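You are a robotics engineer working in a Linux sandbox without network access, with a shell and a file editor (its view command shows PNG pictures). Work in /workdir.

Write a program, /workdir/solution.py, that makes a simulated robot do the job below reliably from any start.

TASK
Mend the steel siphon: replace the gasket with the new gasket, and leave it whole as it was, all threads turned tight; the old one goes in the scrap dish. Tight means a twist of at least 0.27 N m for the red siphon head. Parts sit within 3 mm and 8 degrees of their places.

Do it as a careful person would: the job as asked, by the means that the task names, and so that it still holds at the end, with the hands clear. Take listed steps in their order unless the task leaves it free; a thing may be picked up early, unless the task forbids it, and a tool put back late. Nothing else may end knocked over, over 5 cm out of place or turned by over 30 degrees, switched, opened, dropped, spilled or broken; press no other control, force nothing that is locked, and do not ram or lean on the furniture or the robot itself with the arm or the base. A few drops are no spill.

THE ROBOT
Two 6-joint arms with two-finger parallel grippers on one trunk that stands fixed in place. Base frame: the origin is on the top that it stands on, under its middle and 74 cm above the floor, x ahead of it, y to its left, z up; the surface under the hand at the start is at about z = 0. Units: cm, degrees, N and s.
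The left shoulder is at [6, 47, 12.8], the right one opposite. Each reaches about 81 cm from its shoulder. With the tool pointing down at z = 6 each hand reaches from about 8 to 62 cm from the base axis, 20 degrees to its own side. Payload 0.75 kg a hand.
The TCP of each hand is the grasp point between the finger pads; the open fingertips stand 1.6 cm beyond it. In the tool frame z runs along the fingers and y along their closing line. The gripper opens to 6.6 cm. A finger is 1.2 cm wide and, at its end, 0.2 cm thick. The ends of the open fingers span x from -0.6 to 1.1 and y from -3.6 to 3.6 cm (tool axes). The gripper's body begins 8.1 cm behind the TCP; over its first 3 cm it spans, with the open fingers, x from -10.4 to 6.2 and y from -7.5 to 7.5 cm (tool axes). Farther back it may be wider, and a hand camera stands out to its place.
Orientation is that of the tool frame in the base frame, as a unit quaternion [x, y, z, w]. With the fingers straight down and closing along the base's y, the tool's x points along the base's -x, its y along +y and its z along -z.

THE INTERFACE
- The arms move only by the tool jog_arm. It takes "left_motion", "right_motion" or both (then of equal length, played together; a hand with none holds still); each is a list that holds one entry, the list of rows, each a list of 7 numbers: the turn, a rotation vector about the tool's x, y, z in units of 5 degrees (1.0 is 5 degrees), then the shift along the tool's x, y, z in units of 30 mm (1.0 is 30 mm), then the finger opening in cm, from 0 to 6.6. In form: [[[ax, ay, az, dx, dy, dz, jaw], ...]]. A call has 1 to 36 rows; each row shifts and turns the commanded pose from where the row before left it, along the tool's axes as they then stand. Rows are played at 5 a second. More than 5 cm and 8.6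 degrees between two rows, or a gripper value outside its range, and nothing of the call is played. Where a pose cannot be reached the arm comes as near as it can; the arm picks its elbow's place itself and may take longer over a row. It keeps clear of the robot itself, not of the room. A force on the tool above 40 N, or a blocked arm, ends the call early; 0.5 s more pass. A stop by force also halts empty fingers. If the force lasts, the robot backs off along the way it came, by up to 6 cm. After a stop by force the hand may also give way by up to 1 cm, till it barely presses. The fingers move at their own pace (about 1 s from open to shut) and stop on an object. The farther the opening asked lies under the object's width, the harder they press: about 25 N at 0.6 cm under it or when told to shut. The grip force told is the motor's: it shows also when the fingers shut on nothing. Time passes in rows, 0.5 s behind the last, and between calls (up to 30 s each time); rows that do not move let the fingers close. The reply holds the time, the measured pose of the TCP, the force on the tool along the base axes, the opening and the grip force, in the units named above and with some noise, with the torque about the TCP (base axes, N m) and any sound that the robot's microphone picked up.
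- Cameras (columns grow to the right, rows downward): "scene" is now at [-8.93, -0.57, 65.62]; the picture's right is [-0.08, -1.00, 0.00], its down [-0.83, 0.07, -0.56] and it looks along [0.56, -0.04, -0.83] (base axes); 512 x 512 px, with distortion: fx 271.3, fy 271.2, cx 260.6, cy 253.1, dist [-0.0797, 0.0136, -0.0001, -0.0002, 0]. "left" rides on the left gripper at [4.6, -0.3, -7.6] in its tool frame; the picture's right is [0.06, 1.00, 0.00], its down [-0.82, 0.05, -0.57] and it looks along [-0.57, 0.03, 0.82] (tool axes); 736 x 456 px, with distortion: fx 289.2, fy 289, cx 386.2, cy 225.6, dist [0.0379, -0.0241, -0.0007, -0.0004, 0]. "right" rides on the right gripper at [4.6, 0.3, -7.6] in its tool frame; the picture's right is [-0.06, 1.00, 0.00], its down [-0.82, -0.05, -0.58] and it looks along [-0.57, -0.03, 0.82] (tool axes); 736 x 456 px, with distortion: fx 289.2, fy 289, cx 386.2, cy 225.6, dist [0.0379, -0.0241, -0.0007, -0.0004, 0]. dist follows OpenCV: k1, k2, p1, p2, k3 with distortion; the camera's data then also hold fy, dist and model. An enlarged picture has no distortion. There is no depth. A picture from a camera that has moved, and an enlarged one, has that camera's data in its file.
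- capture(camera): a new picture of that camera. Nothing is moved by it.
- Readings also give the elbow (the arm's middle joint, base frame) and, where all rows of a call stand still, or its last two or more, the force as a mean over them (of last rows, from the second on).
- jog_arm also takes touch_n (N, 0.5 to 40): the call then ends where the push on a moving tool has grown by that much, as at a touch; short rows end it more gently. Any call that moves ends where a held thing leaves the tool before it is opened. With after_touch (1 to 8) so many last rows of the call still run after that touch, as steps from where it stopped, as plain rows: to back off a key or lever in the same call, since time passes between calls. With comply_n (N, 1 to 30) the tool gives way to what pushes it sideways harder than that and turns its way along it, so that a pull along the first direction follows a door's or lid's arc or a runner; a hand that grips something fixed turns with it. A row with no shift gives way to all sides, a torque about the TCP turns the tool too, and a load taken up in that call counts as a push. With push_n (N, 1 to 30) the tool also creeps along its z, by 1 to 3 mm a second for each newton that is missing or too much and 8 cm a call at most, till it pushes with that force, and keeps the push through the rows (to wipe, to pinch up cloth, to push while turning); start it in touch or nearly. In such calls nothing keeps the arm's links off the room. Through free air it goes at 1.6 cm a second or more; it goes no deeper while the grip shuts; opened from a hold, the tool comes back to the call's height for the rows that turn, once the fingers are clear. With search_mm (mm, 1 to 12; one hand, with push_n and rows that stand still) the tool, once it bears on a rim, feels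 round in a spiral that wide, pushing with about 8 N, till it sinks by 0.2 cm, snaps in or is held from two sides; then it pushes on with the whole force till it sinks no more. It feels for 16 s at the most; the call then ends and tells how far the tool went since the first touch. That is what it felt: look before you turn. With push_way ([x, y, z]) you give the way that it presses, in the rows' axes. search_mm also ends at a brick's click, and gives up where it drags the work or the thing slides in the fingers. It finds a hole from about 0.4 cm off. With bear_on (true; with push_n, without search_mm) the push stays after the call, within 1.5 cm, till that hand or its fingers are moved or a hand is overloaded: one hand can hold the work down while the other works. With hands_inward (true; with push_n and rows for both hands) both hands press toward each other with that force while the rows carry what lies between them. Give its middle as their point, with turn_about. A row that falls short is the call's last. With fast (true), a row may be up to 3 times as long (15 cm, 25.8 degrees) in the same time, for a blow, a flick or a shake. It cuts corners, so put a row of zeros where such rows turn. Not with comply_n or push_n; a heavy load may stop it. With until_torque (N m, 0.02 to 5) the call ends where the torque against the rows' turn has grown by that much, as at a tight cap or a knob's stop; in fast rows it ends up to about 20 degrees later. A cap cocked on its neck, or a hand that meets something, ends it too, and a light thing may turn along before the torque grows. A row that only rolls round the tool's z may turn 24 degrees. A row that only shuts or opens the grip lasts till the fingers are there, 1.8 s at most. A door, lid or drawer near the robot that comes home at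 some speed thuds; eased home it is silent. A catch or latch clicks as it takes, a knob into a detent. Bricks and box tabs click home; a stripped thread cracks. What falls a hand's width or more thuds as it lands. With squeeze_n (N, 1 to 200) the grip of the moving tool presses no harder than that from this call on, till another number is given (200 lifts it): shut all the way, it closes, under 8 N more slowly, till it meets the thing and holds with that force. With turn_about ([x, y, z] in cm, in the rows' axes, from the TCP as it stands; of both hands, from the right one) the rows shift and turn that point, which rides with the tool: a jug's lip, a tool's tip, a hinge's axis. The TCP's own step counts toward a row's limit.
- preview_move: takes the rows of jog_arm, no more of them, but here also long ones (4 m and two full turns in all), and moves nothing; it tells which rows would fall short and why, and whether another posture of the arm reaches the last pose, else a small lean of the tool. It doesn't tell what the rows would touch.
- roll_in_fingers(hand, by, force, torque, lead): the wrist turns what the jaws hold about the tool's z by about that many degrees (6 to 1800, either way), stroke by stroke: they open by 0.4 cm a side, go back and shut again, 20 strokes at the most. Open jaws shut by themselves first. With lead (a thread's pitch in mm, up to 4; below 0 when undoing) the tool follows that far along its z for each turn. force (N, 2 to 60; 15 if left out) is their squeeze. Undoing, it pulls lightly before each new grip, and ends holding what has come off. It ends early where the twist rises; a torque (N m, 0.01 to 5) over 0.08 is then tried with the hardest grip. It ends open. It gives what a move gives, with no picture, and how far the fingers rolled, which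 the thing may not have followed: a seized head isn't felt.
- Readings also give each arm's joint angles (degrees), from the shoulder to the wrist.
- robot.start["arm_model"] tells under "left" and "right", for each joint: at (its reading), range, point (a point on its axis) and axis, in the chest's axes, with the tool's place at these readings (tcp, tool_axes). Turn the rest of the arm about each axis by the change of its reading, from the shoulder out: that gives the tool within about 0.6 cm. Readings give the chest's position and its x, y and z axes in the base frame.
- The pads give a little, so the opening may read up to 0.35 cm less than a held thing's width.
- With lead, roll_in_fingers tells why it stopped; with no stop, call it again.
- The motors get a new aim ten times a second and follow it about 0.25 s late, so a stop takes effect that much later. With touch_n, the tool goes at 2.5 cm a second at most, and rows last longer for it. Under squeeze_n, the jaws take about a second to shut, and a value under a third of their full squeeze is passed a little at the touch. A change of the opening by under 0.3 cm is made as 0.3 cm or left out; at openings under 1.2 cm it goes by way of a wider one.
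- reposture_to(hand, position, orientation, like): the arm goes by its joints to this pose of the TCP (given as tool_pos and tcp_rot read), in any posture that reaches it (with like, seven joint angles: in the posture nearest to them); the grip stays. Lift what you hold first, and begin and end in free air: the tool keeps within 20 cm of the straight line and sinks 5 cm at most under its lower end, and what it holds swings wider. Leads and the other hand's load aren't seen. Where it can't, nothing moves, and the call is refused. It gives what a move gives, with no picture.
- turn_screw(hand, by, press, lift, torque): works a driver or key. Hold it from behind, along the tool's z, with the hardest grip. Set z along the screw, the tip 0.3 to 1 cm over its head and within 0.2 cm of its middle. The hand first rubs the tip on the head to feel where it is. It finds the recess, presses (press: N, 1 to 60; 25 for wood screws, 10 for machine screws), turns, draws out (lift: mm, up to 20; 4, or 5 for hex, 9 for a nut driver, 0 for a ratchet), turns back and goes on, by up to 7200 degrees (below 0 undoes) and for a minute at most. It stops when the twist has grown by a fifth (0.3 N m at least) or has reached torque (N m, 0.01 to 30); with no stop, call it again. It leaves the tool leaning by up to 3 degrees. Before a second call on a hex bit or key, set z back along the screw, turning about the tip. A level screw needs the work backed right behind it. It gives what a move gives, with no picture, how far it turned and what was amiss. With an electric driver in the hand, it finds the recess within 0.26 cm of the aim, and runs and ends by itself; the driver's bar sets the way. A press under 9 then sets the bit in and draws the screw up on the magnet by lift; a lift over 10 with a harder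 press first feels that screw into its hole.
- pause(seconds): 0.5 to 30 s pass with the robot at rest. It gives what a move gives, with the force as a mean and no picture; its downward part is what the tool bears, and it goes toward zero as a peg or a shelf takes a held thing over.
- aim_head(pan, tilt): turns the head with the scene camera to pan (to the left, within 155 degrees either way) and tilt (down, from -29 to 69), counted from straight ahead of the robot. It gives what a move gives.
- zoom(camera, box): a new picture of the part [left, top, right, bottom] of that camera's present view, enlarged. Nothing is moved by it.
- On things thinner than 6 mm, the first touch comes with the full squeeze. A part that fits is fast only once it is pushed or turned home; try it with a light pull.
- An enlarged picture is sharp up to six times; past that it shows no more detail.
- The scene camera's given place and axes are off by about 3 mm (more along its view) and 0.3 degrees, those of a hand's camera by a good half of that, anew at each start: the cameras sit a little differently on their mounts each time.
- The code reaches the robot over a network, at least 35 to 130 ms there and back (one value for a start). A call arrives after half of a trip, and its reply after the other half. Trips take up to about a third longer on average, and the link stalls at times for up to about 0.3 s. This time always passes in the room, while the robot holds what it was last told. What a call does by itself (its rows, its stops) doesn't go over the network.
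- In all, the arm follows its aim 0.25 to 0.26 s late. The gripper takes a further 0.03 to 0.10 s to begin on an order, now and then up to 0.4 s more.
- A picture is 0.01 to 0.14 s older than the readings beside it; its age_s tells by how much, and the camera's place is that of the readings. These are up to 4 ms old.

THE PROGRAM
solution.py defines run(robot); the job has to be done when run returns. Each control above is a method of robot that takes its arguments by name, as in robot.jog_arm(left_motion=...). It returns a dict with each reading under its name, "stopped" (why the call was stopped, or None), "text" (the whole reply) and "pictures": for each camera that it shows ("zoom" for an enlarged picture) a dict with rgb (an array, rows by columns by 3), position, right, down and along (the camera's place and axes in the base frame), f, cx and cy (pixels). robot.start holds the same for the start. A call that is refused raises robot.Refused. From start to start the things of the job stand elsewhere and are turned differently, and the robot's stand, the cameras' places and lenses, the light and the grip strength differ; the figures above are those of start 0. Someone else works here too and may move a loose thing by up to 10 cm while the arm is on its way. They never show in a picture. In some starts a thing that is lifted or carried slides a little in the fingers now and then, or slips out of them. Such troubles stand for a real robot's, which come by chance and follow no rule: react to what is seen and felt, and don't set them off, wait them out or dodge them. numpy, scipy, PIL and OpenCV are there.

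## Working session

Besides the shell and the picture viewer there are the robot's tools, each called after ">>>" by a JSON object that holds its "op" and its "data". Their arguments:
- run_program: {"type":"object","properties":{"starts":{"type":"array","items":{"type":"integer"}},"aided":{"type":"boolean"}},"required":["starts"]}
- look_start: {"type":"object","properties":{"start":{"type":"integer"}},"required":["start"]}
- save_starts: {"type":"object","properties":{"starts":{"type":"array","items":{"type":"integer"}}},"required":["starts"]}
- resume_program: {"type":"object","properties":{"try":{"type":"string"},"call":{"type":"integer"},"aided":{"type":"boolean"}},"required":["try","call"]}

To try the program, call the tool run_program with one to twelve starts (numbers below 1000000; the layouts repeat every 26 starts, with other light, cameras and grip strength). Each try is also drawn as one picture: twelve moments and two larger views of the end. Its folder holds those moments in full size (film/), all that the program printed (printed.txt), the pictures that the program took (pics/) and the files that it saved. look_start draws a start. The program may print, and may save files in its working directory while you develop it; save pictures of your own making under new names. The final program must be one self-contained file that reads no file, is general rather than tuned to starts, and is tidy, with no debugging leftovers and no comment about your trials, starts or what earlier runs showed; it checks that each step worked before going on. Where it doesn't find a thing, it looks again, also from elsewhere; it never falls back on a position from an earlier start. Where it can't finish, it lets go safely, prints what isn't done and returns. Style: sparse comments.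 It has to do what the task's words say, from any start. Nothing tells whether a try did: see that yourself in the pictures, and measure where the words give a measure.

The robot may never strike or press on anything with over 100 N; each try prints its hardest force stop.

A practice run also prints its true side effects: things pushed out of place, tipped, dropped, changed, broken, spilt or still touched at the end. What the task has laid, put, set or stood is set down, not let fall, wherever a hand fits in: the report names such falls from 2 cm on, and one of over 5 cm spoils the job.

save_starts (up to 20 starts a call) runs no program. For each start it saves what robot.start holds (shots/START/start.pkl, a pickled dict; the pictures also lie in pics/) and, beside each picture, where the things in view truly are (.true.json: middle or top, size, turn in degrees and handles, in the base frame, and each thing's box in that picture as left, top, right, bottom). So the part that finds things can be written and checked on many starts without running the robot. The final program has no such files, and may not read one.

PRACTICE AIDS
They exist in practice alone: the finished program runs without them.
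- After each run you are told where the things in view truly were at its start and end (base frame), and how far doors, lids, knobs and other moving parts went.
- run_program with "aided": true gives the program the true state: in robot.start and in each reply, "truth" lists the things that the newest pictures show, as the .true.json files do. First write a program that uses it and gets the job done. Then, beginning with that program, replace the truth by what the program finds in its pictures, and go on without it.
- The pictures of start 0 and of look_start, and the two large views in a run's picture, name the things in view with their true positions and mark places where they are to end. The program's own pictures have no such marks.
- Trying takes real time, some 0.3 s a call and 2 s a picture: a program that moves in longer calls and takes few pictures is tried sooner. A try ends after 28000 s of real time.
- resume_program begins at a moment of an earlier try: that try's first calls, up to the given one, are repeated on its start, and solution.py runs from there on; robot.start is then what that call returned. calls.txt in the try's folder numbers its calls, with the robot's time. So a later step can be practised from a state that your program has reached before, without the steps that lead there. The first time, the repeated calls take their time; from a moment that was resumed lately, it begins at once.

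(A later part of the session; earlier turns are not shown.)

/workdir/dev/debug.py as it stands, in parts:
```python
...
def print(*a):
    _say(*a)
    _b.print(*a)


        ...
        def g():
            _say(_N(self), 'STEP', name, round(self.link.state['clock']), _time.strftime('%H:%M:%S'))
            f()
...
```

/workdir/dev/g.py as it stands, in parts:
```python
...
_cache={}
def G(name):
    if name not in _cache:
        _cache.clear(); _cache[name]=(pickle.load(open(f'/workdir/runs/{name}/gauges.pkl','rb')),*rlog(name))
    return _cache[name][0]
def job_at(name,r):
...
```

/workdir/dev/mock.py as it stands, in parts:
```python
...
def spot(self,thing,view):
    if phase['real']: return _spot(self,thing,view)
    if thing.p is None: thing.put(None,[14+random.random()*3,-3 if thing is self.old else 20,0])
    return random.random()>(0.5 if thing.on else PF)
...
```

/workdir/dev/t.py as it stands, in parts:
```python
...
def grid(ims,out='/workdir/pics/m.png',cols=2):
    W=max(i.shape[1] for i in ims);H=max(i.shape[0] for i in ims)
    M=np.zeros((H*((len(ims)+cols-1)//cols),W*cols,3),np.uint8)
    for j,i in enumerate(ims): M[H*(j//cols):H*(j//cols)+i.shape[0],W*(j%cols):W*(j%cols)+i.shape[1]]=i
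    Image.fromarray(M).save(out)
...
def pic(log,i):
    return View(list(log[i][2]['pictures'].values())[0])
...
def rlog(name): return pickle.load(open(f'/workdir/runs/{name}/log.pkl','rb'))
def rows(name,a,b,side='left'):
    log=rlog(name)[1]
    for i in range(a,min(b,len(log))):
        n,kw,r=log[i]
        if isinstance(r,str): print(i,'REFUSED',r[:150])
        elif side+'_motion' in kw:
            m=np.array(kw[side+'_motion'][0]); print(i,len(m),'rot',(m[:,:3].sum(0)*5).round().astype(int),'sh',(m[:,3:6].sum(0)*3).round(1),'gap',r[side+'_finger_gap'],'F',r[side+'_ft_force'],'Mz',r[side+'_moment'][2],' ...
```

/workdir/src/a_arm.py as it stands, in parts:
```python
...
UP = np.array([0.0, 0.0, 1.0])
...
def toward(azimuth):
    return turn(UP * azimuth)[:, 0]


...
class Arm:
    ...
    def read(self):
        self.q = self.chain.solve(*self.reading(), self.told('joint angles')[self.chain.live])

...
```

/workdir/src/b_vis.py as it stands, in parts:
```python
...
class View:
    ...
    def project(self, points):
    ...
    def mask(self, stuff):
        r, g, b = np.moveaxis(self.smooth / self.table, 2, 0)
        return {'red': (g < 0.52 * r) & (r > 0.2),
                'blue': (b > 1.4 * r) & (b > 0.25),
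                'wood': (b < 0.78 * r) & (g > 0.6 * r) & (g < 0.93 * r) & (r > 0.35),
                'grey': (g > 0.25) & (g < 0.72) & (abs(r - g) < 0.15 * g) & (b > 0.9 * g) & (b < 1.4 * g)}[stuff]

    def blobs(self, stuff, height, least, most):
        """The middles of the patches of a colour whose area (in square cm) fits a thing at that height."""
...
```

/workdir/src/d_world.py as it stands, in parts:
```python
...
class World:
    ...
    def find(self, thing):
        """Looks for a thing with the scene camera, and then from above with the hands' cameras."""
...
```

```bash
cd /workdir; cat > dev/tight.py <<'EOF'
import re,sys,glob
for d in sorted(glob.glob(f'/workdir/runs/{sys.argv[1]}_*'),key=lambda d:int(d.split('start')[1])):
    t=open(d+'/debug.txt').read()
    if 'STEP tightening' not in t: continue
    i=t.index('STEP tightening'); pre=t[:i]
    j=t.find('STEP putting the old'); seg=t[i:j if j>0 else None]
    print('==',d.split('start')[1],'labels',' '.join(re.findall(r'label (-?\d+)',pre)),'| j6',re.findall(r'plan left \[[^\]]*\] \[[^\]]* +(\S+)\] tilt (\d+)',pre)[-1])
    out=[]
    for m in re.finditer(r'undone (-?\d+)|(-?\d+):(-?\d\.\d\d)|label (-?\d+)|(While[^\n]*)',seg):
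        if m[2] and int(m[2])>130 and float(m[3])<0.25: continue
        out.append(f'U{m[1]}' if m[1] else f'{m[2]}:{m[3][1:] if m[3][0]=="0" else m[3]}' if m[2] else f'L{int(m[4])%360}' if m[4] else '!'+m[5][35:50])
    print('  ',' '.join(out)[:700])
EOF
python3 dev/tight.py 030
```

```text
== 2 labels -181 -181 -181 -181 -181 -180 -181 -179 -178 -178 | j6 ('-4.', '0')
   L182 U1011 L183 U832 L182 U653 L182 U472 L182 U293 112:.13 L182 U112 47:.14 35:.14 29:.17 23:.26 19:.31 15:.35 11:.44 7:.53 3:.59 -1:.63 L179 U2
== 3 labels -181 -181 -180 -181 -180 -181 -180 -180 -176 -143 | j6 ('-55.', '0')
   L184 U1068 L185 U900 L185 U718 L185 U540 L185 U358 L184 U179 114:.17 49:.37 45:.44 41:.52 37:.40 33:.46 29:.56 25:.60 L183 U37 ! is short of it L184 U36 30:.45 26:.35 22:.62 18:.66 14:.77 L182 U32
== 5 labels -180 -181 -181 -181 -181 -180 -180 -179 -156 -156 | j6 ('-6.', '0')
   L204 U976 L204 U799 L203 U619 L202 U439 L203 U260 130:.18 79:.16 L202 U79 35:.15 29:.17 23:.21 17:.31 13:.45 9:.47 5:.46 1:.29 -3:.49 -7:.58 -11:.62 L201 U2
== 9 labels -181 -181 -178 -174 -167 -166 -167 -166 -163 -164 | j6 ('-5.', '0')
   L198 U996 L197 U818 L197 U638 L197 U457 L197 U278 98:.15 L197 U98 35:.19 29:.19 23:.20 17:.34 13:.41 9:.45 5:.55 1:.64 -3:.66 -7:.63 L196 U-2
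== 10 labels -180 -181 -181 -181 -181 -180 -181 -179 -178 -158 | j6 ('-3.', '0')
   L183 U1010 L182 U833 L182 U653 L183 U472 L182 U293 112:.16 L182 U112 47:.17 35:.33 31:.42 27:.49 23:.53 19:.58 15:.60 L182 U17 ! is short of it L182 U17 11:.36 7:.61 3:.75 L180 U17
== 11 labels -188 -181 -182 -181 -181 -181 -180 -175 -165 -129 | j6 ('-4.', '0')
   L196 U992 L196 U812 L195 U633 L195 U452 L195 U272 92:.10 L195 U93 35:.61 31:.58 27:.37 23:.65 L194 U35 ! is short of it L194 U35 29:.58 25:.49 21:.69 L192 U35
== 13 labels -182 -180 -174 -175 -175 -174 -174 -172 -162 -162 | j6 ('-4.', '0')
   L200 U994 L200 U812 L200 U632 L199 U453 L199 U274 93:.14 L198 U94 35:.13 29:.14 23:.23 17:.32 13:.42 9:.51 5:.46 1:.31 -3:.43 -7:.52 L198 U7
== 14 labels -181 -181 -181 -181 -180 -180 -180 -180 -178 -178 | j6 ('-4.', '0')
   L182 U995 L182 U817 L182 U637 L182 U457 L182 U277 97:.14 L182 U97 35:.14 29:.16 23:.21 17:.30 13:.44 9:.46 5:.54 1:.59 -3:.65 L181 U1
== 16 labels -181 -181 -181 -181 -182 -181 -178 -174 -174 -174 | j6 ('1.', '0')
   L189 U1000 L188 U820 L188 U641 L188 U460 L188 U281 100:.13 L188 U100 35:.20 29:.16 23:.24 17:.33 13:.45 9:.49 5:.49 1:.48 -3:.49 L187 U7
== 18 labels 180 180 180 180 181 181 181 180 182 182 | j6 ('-2.', '0')
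   L182 U994 L181 U817 L181 U637 L179 U459 L179 U279 98:.18 L179 U98 35:.12 29:.12 23:.21 17:.29 13:.40 9:.49 5:.57 1:.66 L180 U3
== 20 labels -182 -181 -181 -180 -181 -180 -181 -180 -153 -152 | j6 ('-7.', '0')
   L207 U972 L208 U793 L208 U612 L208 U433 L208 U253 123:.15 73:.16 L207 U74 35:.14 29:.13 23:.22 17:.35 13:.43 9:.50 5:.39 1:.36 -3:.54 -7:.62 -11:.62 L206 U2
== 21 labels -181 -179 -180 -179 -180 -179 -179 -180 -171 -171 | j6 ('4.', '0')
   L189 U995 L189 U815 L189 U637 L189 U456 L188 U277 97:.17 L182 U101 36:.18 30:.18 24:.21 18:.30 14:.34 10:.48 6:.57 2:.61 -2:.61 L182 U-0
```

```bash
cd /workdir; for s in 5 2 14 18; do echo == $s; grep "plan right" runs/030_start$s/debug.txt | head -1 | cut -c1-100;  grep "STEP putting the old" -A30 runs/030_start$s/debug.txt | cut -c1-150 | sed 's/.*undone -*[0-9]* //' | head -16; done
```

```text
== 5
227 noplan right [30.33 -1.5   2.5 ]
561 STEP putting the old gasket in the dish 797 23:29:05
563 plan right [33.07  1.59  2.5 ] [61. 48. 54.  0. 78. 76.] tilt 0 0.7s
569 gauge 0.71 bottle[0 0 0 0 0 0] old[-.08 -.17 0 0 0 0] right[0 -.13 -.10 -.16 -.08 0]
571 gauge 0.82 bottle[0 0 0 0 0 0] old[.04 .03 0 0 0 0] right[0 -.04 -.04 -.08 -.06 0]
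577 shut old gasket 3.05 15.5 err [.02 -.07 -.17] [-.13 -.22 -.02]
579 plan right [ 16.52 -14.99   2.88] [ 72.   9. 120.  -0.  52.  42.] tilt 0 0.1s
While putting the old gasket in the dish: the old gasket slipped out of the right hand.
591 STEP putting the old gasket in the dish 845 23:29:59
602 plan right [ 16.41 -15.27   2.5 ] [ 72.   8. 121.   0.  50.  42.] tilt 0 0.4s
610 gauge 0.69 bottle[0 0 0 0 0 0] old[.10 .39 0 0 0 0] right[.10 -.06 -.05 -.28 .36 .13]
612 gaugeFAIL 0.47 bottle[0 0 0 0 0 0] old[-.05 .03 0 0 0 0] right[0 0 0 -.03 .02 .01]
While putting the old gasket in the dish: the old gasket did not show as expected.
621 STEP putting the old gasket in the dish 891 23:30:50
623 gauge 0.82 bottle[0 0 0 0 0 0] old[.21 -.31 0 0 0 0] scrap[.14 -.20 0 0 0 -.56]
The gasket is replaced, the head is tight and the old gasket is in the dish.
== 2
250 noplan right [27.33 -4.5   2.5 ]
585 STEP putting the old gasket in the dish 798 23:30:49
587 plan right [27.47 -8.66  2.5 ] [61. 25. 95.  0. 60. 31.] tilt 0 0.4s
595 gauge 0.71 bottle[0 0 0 0 0 0] old[-.33 .17 0 0 0 0] right[-.04 -.23 -.19 -.17 .11 -.01]
601 gaugeFAIL 0.0 bottle[0 0 0 0 0 0] old[0 0 0 0 0 0] right[0 0 0 0 0 0]
While putting the old gasket in the dish: the old gasket did not show as expected.
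610 STEP putting the old gasket in the dish 832 23:31:21
While putting the old gasket in the dish: the old gasket was not found.
657 STEP putting the old gasket in the dish 890 23:32:29
While putting the old gasket in the dish: the old gasket was not found.
704 STEP putting the old gasket in the dish 948 23:33:39
While putting the old gasket in the dish: the old gasket was not found.
751 STEP putting the old gasket in the dish 1007 23:34:54
While putting the old gasket in the dish: the old gasket was not found.
Not done: putting the old gasket in the dish.
== 14
261 noplan right [31.83 -4.5   2.5 ]
595 STEP putting the old gasket in the dish 849 23:32:12
597 plan right [29.82 -8.82  2.5 ] [58. 27. 92.  0. 61. 73.] tilt 0 0.5s
606 gaugeFAIL 0.0 bottle[0 0 0 0 0 0] old[0 0 0 0 0 0] right[0 -.18 -.14 -.48 .21 -.18]
While putting the old gasket in the dish: the old gasket did not show as expected.
615 STEP putting the old gasket in the dish 879 23:32:40
While putting the old gasket in the dish: the old gasket was not found.
662 STEP putting the old gasket in the dish 936 23:33:51
While putting the old gasket in the dish: the old gasket was not found.
709 STEP putting the old gasket in the dish 994 23:34:59
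While putting the old gasket in the dish: the old gasket was not found.
756 STEP putting the old gasket in the dish 1051 23:36:07
While putting the old gasket in the dish: the old gasket was not found.
Not done: putting the old gasket in the dish.
== 18
270 plan right [ 10.41 -10.18   2.5 ] [ 83.  14. 113.  -0.  53. -22.] tilt 0 0.2s
619 STEP putting the old gasket in the dish 878 23:31:41
621 plan right [ 10.33 -10.73   2.5 ] [  83.   13.  114.   -0.   53. -112.] tilt 0 0.4s
626 gauge 0.98 bottle[0 0 0 0 0 0] old[.09 .35 0 0 0 0] right[-.04 .06 .09 -1.28 .35 -.56]
631 gauge 0.85 bottle[0 0 0 0 0 0] old[-.12 .03 0 0 0 0] right[-.01 -.02 -.01 .06 .06 -.03]
637 shut old gasket 3.1 14.2 err [-.04 .03 -.02] [-.02 -.11 -.05]
While putting the old gasket in the dish: the scrap dish was not found.
665 STEP putting the old gasket in the dish 933 23:32:54
667 plan right [ 23.51 -20.68   2.85] [ 56.   5. 125.   0.  50.  11.] tilt 0 0.1s
672 gauge 0.82 bottle[0 0 0 0 0 0] right[-.02 -.22 -.33 .55 .31 -.17] old[-.30 0 .33 -1.52 -2.98 0]
689 gauge 0.75 bottle[0 0 0 0 0 0] old[.19 -.34 0 0 0 0] scrap[.09 -.11 0 0 0 0]
The gasket is replaced, the head is tight and the old gasket is in the dish.
```

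View /workdir/runs/030_start5/film.png

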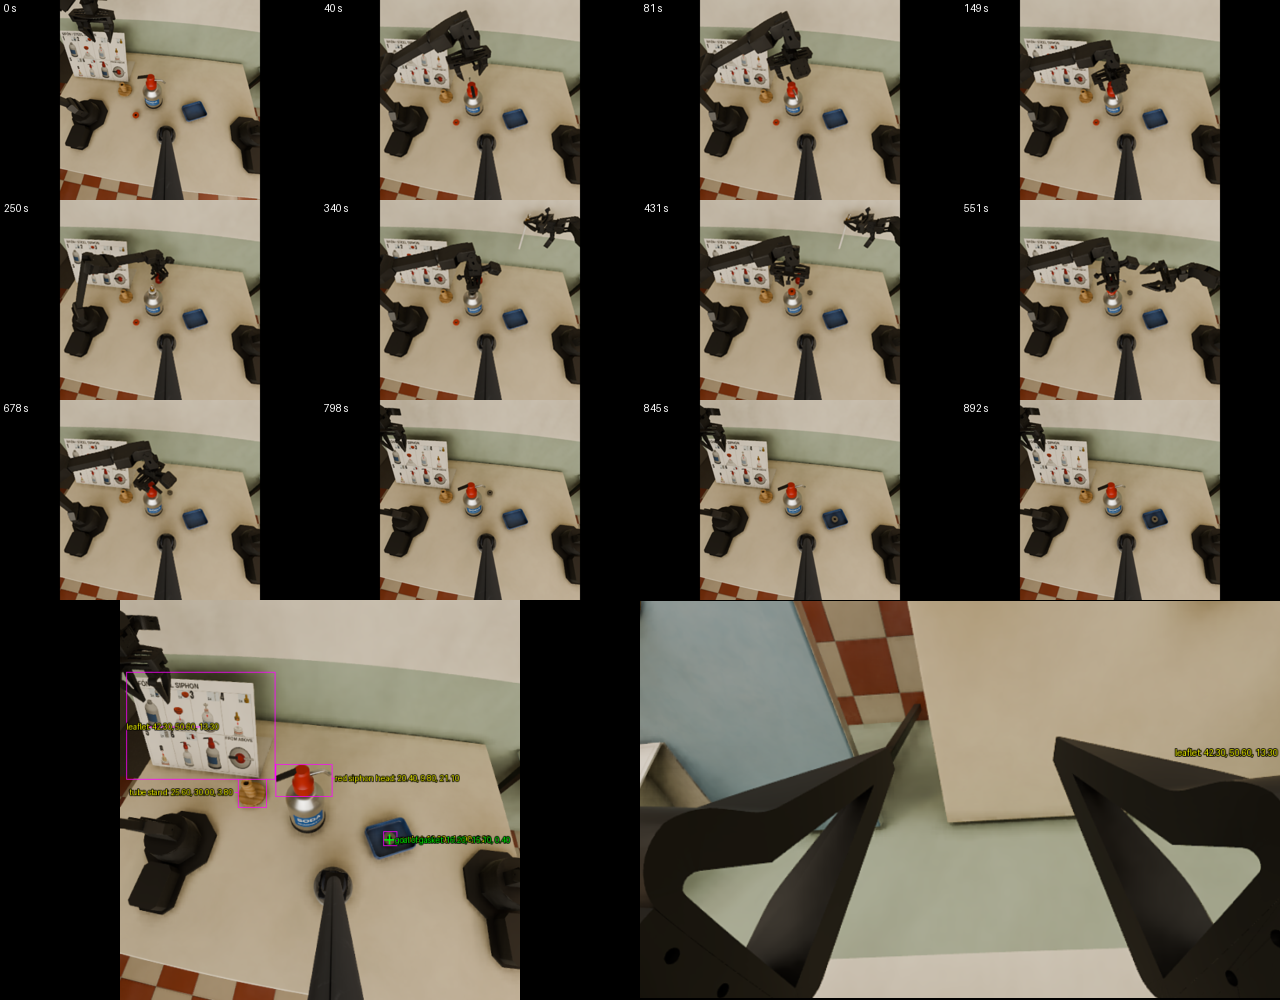

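```bash
cd /workdir; python3 - <<'EOF'
exec(open('dev/g.py').read())
rows('030_start5',575,591,'right')
log=rlog('030_start5')[1]
for i in range(579,586):
    r=log[i][2]
    if r.get('stopped') or 'sound' in r['text'] or 'thud' in r['text']: print(i,r['stopped'],'|',r['text'][:600])
ims=[]
for name,n0 in (('030_start2',610),('030_start14',615),('030_start18',638)):
    log=rlog(name)[1]; r=[g for g in G(name) if g['n']<=n0][-1]; j,_,_=job_at(name,r)
    i=next(i for i in range(n0,len(log)) if log[i][0]=='capture' and log[i][1]['camera']=='scene'); v=pic(log,i); j.scene=v
    k=next(i for i in range(len(log)) if log[i][0]=='capture' and log[i][1]['camera']=='scene')
    th=j.old if name!='030_start18' else j.dish
    bl=v.blobs(*th.patch); print(name,i,[b.round(1) for b in bl])
    print(j.spot(th,v),th.p)
    im=v.rgb.copy(); m=v.mask(th.patch[0]); im2=im.copy(); im2[m]=(255,0,255); ims+=[im,im2]
grid(ims[::2]+ims[1::2],cols=3)
EOF
```

```text
575 1 rot [1 0 0] sh [ 0.2 -0.3  0.4] gap 5.21 F [3.9, 5.3, -2.7] Mz 0.09 p [33.09, 1.0, 2.61] 
576 2 rot [0 0 0] sh [0. 0. 0.] gap 3.05 F [-2.7, -5.6, 0.2] Mz 0.08 p [32.94, 0.86, 2.77] 
577 5 rot [-1  0  0] sh [ 0.2  0.3 -6.4] gap 3.02 F [1.1, 0.5, -4.6] Mz 0.03 p [32.98, 1.1, 8.38] 
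579 15 rot [-24  -6  -1] sh [ -0.2   4.4 -20.6] gap 3.02 F [-3.3, -8.2, -7.8] Mz -0.04 p [33.04, 1.06, 30.71] 
580 8 rot [ 21  16 -44] sh [ 18.  -13.9  -4.9] gap 3.02 F [2.5, 6.9, 4.3] Mz -0.11 p [16.26, -15.2, 31.21] 
581 14 rot [1 1 2] sh [-1.1 -0.3 22.7] gap 0.0 F [-1.7, -1.0, 0.8] Mz 0.05 p [16.14, -15.18, 16.18] STOP
584 2 rot [0 0 0] sh [0. 0. 0.] gap 6.59 F [-0.3, 0.5, 0.4] Mz -0.02 p [16.11, -15.18, 16.18] 
585 4 rot [-1 -2 -1] sh [ 0.   0.4 -5.2] gap 6.59 F [-0.1, 0.5, -3.8] Mz 0.07 p [16.17, -15.02, 20.8] 
586 12 rot [ 1  1 -1] sh [  0.3   0.2 -10.3] gap 6.59 F [-2.6, -6.9, -5.8] Mz -0.08 p [16.09, -15.34, 31.57] 
588 1 rot [0 0 0] sh [0. 0. 0.] gap 6.59 F [-0.2, 0.8, -0.1] Mz -0.05 p [16.09, -15.31, 31.62] 
589 13 rot [ 0 -2 30] sh [ -3.  -35.2  -3.9] gap 6.59 F [4.7, 0.5, 3.7] Mz -0.12 p [29.51, -46.48, 34.04] 
590 1 rot [0 0 0] sh [0. 0. 0.] gap 6.59 F [3.2, 1.8, 3.3] Mz -0.1 p [29.47, -46.47, 34.04] 
581 stopped in row 10 (right hand): the held thing left the tool; the commanded pose is now the measured one | clock: 831.7
left_tool_pos: [30.21, 46.3, 33.75]
left_tcp_rot: [0.02, 1.0, -0.012, 0.013]
left_ft_force: [1.8, 1.1, -0.1]
left_moment: [-0.02, 0.05, -0.08]
left_finger_gap: 6.59
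left_gripper_force: 0.2
left_joint angles: [0.5, -19.4, 0.0, 88.7, 1.5, 109.3, -1.3]
left_elbow: [1.59, 47.01, 43.09]
right_tool_pos: [16.14, -15.18, 16.18]
right_tcp_rot: [-0.256, 0.966, 0.001, -0.022]
right_ft_force: [-1.7, -1.0, 0.8]
right_moment: [0.04, -0.05, 0.05]
right_finger_gap: 0.0
right_gripper_force: 0.0
right_joint angles: [71.0, -2.5, 0.0, 105.8, 2.2, 77.9, 40.8]
right_elbow: [7.5, -42.61, 43.01]
right jo
030_start2 610 [array([70.7,  8.6,  1.2]), array([70.4,  1.4,  1.2]), array([54.9, 32. ,  1.2]), array([51.8, 22.3,  1.2]), array([49. , 37.5,  1.2]), array([38. , 16.3,  1.2]), array([10.6, -3.6,  1.2]), array([ 1.9, 47.8,  1.2]), array([ 11.9, -60.3,   1.2]), array([0.5, 4.5, 1.2])]
False [26.85 -8.66  0.  ]
030_start14 615 [array([ 58. , -71.6,   1.2]), array([ 48. , -71.3,   1.2]), array([36.5, 30.6,  1.2]), array([22.9,  2.3,  1.2]), array([16.9,  7.6,  1.2]), array([ 8.4, 56.8,  1.2]), array([15.8, -7.4,  1.2]), array([0.7, 4.5, 1.2]), array([-24. ,  -0.1,   1.2])]
True [35.41 29.42  0.  ]
030_start18 638 []
False [ 23.32 -20.95   0.  ]
```

View /workdir/pics/m.png

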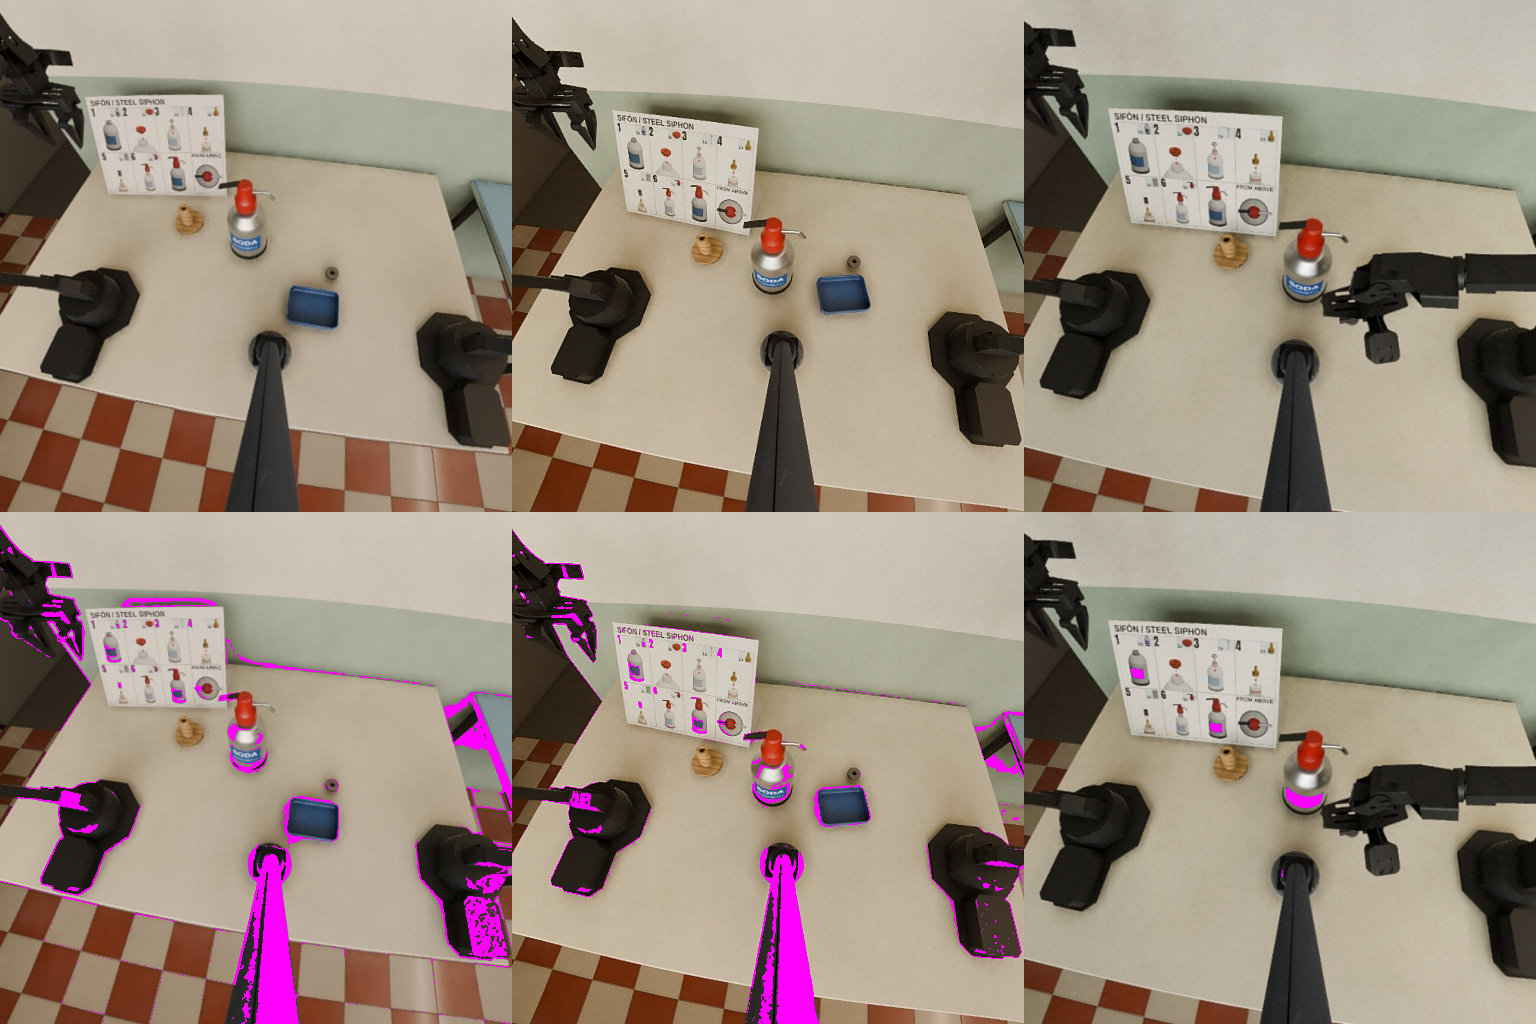

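```bash
cd /workdir; python3 - <<'EOF'
exec(open('dev/g.py').read())
import re
for s in (2,3,5,9,10,11,13,14,16,18,20,21):
    name=f'030_start{s}'; R=G(name); log=_cache[name][2]
    r=[g for g in R if list(g['sought'])==['head'] and g['things']['old gasket'][1] is not None and g['things']['old gasket'][0] is None][-1]
    i=next(i for i in range(r['n'],len(log)) if log[i][0]=='capture' and log[i][1]['camera']=='scene'); v=pic(log,i)
    p=r['things']['old gasket'][1]; uv=v.project([p+UP*1.6+1.25*toward(a) for a in range(0,360,30)]).round().astype(int)
    c=np.median(v.smooth[uv[:,1],uv[:,0]]/v.table,axis=0)
    t=open(f'runs/{name}/debug.txt').read(); n=int(re.search(r'(\d+) shut old',t)[1]); z=[]
    for k in range(n,n+40):
        nm,kw,x=log[k]
        if 'left_motion' not in kw: break
        if len(kw['left_motion'][0])>=10 and abs(np.array(kw['left_motion'][0])[:,2]).sum()>8: z.append((x['left_tool_pos'][2]-log[n-1][2]['left_tool_pos'][2],x['left_ft_force'][2]))
    print(s,'g %.2f r/g %.2f b/g %.2f'%(c[1],c[0]/c[1],c[2]/c[1]),'|',' '.join('%.2f(%.0f)'%a for a in z))
name='030_start11'; log=rlog(name)[1]; t=open(f'runs/{name}/debug.txt').read(); n=int(re.search(r'label -129 (\d+)',t)[1])
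grid([log[n-1][2]['pictures']['zoom']['rgb'],cv2.imread('runs/030_start5/g0612FAIL.jpg')[...,::-1]])
EOF
```

```text
2 g 0.56 r/g 1.06 b/g 0.89 | 0.15(-5) 0.32(-6) 0.40(-2) 0.43(-3) 0.54(-5) 0.62(-3) 0.76(-0) 0.91(-2)
3 g 0.46 r/g 1.09 b/g 0.85 | 0.28(-4) 0.78(-4) 1.43(-1)
5 g 0.39 r/g 1.09 b/g 0.83 | 0.15(-9) 0.46(-2) 0.86(-1) 1.23(-2)
9 g 0.62 r/g 1.08 b/g 0.89 | 0.40(-4) 1.06(-4)
10 g 0.47 r/g 1.08 b/g 0.84 | 0.13(1) 0.23(-2) 0.34(3) 0.38(-5) 0.56(-3) 0.77(-2) 1.12(0)
11 g 0.44 r/g 1.08 b/g 0.90 | 0.14(-1) 0.27(-8) 0.43(-2) 0.63(-1) 0.87(0) 1.18(-2)
13 g 0.43 r/g 1.08 b/g 0.87 | 0.41(-3) 0.94(-3)
14 g 0.51 r/g 1.10 b/g 0.84 | 0.15(-5) 0.27(-3) 0.38(-2) 0.41(-1) 0.48(0) 0.57(-3) 0.84(-2) 1.16(1)
16 g 0.28 r/g 1.12 b/g 0.82 | 0.56(-3) 1.15(-2)
18 g 0.48 r/g 1.04 b/g 0.92 | 0.08(0) 0.13(1) 0.17(-4) 0.27(5) 0.33(-3) 0.45(-1) 0.68(-1) 0.96(-6)
20 g 0.43 r/g 1.10 b/g 0.80 | 0.03(-11) 0.07(-13) 0.18(-12) 0.24(-12) 0.27(-11) 0.29(-14) 0.30(-10) 0.29(-12) 0.29(-10) 0.28(-8) 0.25(-12) 0.08(-10) 0.06(-1) 0.09(-4)
21 g 0.47 r/g 1.13 b/g 0.83 | 0.13(-0) 0.23(-4) 0.32(-5) 0.37(-5) 0.41(-4) 0.47(-5) 0.69(-4) 0.95(-3)
```

View /workdir/pics/m.png

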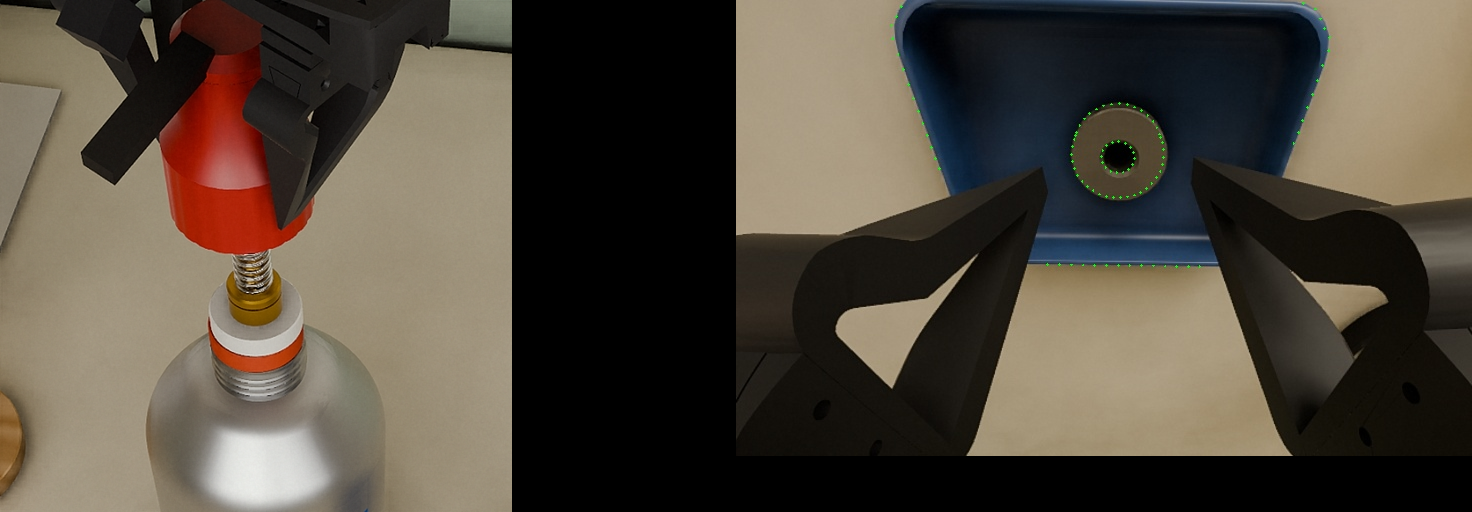

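```bash
cd /workdir; python3 - <<'EOF'
exec(open('dev/g.py').read())
import re
def wig(name,f='debug.txt'):
    log=rlog(name)[1]; t=open(f'runs/{name}/{f}').read()
    for m in re.finditer(r'(\d+) shut old gasket (\S+) (\S+)',t):
        n=int(m[1]); z=[]
        for k in range(n,n+40):
            nm,kw,x=log[k]
            if 'left_motion' not in kw: break
            if len(kw['left_motion'][0])>=10 and abs(np.array(kw['left_motion'][0])[:,2]).sum()>8: z.append((x['left_tool_pos'][2]-log[n-1][2]['left_tool_pos'][2],x['left_ft_force'][2],x['left_moment'][2]))
        if z: print(name,n,m[2],m[3],'F0',log[n-1][2]['left_ft_force'][2],' '.join('%.2f(%.0f,%.2f)'%a for a in z))
wig('030_start20')
for s in (1,6,12,15,17,23): wig(f'029_start{s}','printed.txt')
ims=[]
for name,lab in (('030_start11','-129'),('030_start10','-158'),('030_start2','-178')):
    log=rlog(name)[1]; t=open(f'runs/{name}/debug.txt').read(); n=int(re.findall(rf'label {lab} (\d+) plan',t)[-1]); ims.append(log[n-1][2]['pictures']['zoom']['rgb']) if 'pictures' in log[n-1][2] and log[n-1][0]=='zoom' else print(n,log[n-1][0])
grid(ims,cols=3)
EOF
grep -n "STEP taking the old" -A7 runs/030_start20/debug.txt | cut -c1-140
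```

```text
030_start20 223 3.08 14.4 F0 2.4 0.03(-11,-0.11) 0.07(-13,-0.09) 0.18(-12,-0.10) 0.24(-12,-0.09) 0.27(-11,-0.07) 0.29(-14,-0.10) 0.30(-10,-0.11) 0.29(-12,-0.05) 0.29(-10,-0.09) 0.28(-8,-0.10) 0.25(-12,-0.06) 0.08(-10,-0.10) 0.06(-1,-0.30) 0.09(-4,-0.25)
030_start20 275 3.01 14.8 F0 2.9 0.09(-6,-0.28) 0.19(-5,-0.24) 0.31(-2,-0.15) 0.43(-4,-0.11) 0.79(-2,-0.07) 1.12(-2,-0.11)
029_start1 245 3.11 15.0 F0 -0.2 0.11(-4,-0.17) 0.24(-6,-0.14) 0.28(-4,-0.13) 0.34(-4,-0.15) 0.40(-5,-0.09) 0.55(-0,-0.09) 0.76(0,-0.14) 1.00(-3,-0.08)
029_start6 315 3.0 15.5 F0 -0.2 0.09(2,-0.21) 0.11(0,-0.20) 0.14(0,-0.21) 0.21(0,-0.18) 0.26(-7,-0.18) 0.44(7,-0.14) 0.67(3,-0.10) 1.01(-1,-0.08)
029_start12 231 3.06 16.7 F0 -0.5 0.14(-0,-0.15) 0.33(1,-0.10) 0.46(-2,-0.10) 0.66(-1,-0.06) 0.88(-0,-0.08) 1.14(-2,-0.10)
029_start15 274 3.15 12.5 F0 -0.5 0.41(-5,-0.10) 1.00(-1,-0.15)
029_start17 236 3.07 15.8 F0 0.1 0.48(-6,-0.09) 1.06(-2,-0.09)
029_start23 262 3.09 18.4 F0 0.5 0.30(-4,-0.13) 0.74(-2,-0.09) 1.19(-1,-0.08)
36:205 STEP taking the old gasket out 317 23:11:54
37-206 plan left [20.74  9.86 20.24] [68.  8. 85. -0. 87. -7.] tilt 0 0.1s
38-215 gauge 0.86 bottle[.05 .15 0 0 0 0] left[.02 .22 .11 -.43 -.89 .07] old[.01 .01 .04 0 0 0]
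39-221 gauge 0.68 bottle[-.04 .01 0 0 0 0] left[.01 .07 .06 .01 -.15 -.05] old[0 .01 .07 0 0 0]
40-223 shut old gasket 3.08 14.4 err [.02 .03 -.01] [-.05 .05 -.06]
41-While taking the old gasket out: the old gasket did not come out.
42:259 STEP taking the old gasket out 401 23:15:42
43-260 plan left [20.79 10.05 20.3 ] [68.  8. 85. -0. 87. -7.] tilt 0 0.1s
44-268 gauge 0.76 bottle[-.10 -.09 0 0 0 0] left[.19 -.07 .11 -.32 -.08 .05] old[.01 .01 .02 0 0 0]
45-271 gauge 0.75 bottle[-.01 0 0 0 0 0] left[.01 .04 .04 0 -.13 -.02] old[-.01 .01 .06 0 0 0]
46-275 shut old gasket 3.01 14.8 err [.02 .03 -.02] [-.04 -.05 -.02]
47-289 plan left [36.18  1.18  2.48] [57. 46. 57. -0. 77. -3.] tilt 0 0.1s
48-289 plan right [36.32  1.58  2.5 ] [58. 53. 44.  0. 83. 43.] tilt 0 0.5s
49-298 gauge 0.86 bottle[.11 .25 0 0 0 0] left[.02 -.07 -.03 .03 .32 .25] old[-.07 .02 .18 -.84 7.77 0]Traceback (most recent call last):
  File "<stdin>", line 16, in <module>
IndexError: list index out of range
```

View /workdir/pics/m.png

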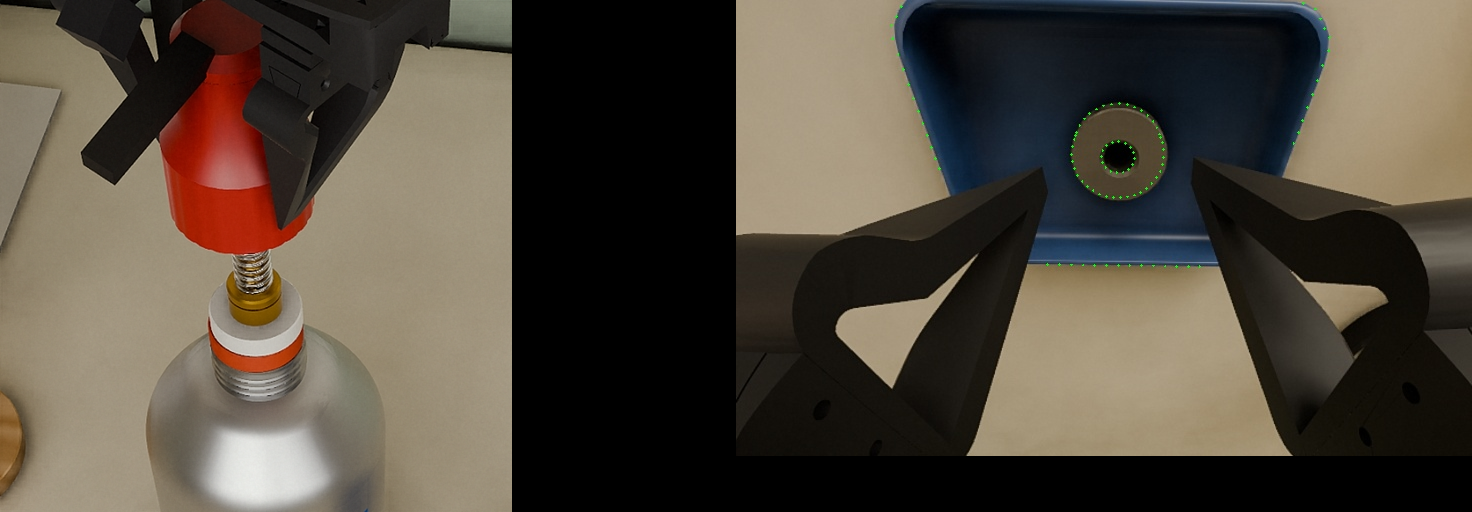

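```bash
cd /workdir; python3 - <<'EOF'
exec(open('dev/g.py').read())
import re
ims=[]
for name in ('030_start11','030_start10','030_start3'):
    log=rlog(name)[1]; t=open(f'runs/{name}/debug.txt').read(); n=int(re.search(r'(\d+) STEP putting the head on',t)[1])
    z=[i for i in range(n,n+60) if log[i][0]=='zoom' and log[i][1]['camera']=='scene'][:2]
    ims+=[cv2.resize(log[i][2]['pictures']['zoom']['rgb'],(400,400)) for i in z]
grid(ims[::2]+ims[1::2],cols=3)
EOF
grep "STEP putting the head on" -A7 runs/030_start3/debug.txt | cut -c1-150;  grep " plan left" runs/030_start3/debug.txt | head -1
```

```text
378 STEP putting the head on 500 23:19:56
label -176 380 noplan left [ 7.37 10.67  2.8 ]
380 noplan left [ 7.37 10.67  2.8 ]
380 plan left [ 7.37 10.67  2.8 ] [  88.   13.  114.   -0.   53. -127.] tilt 0 0.0s
388 gauge 0.96 bottle[0 0 0 0 0 0] head[-.05 .09 0 0 0 -.15] left[.10 .19 .06 .35 .23 -.44]
394 gauge 0.93 bottle[0 0 0 0 0 0] head[-.01 .07 0 0 0 .15] left[0 .02 .03 .03 .13 0]
400 shut head 5.05 20.8 err [-.03 -.08 -.03] [-.04 -.03 0]
label -143 405 noplan left [20.64 10.38 27.4 ]
176 plan left [ 7.51 10.5   2.91] [ 88.  13. 114.   0.  53.  42.] tilt 0 0.1s
```

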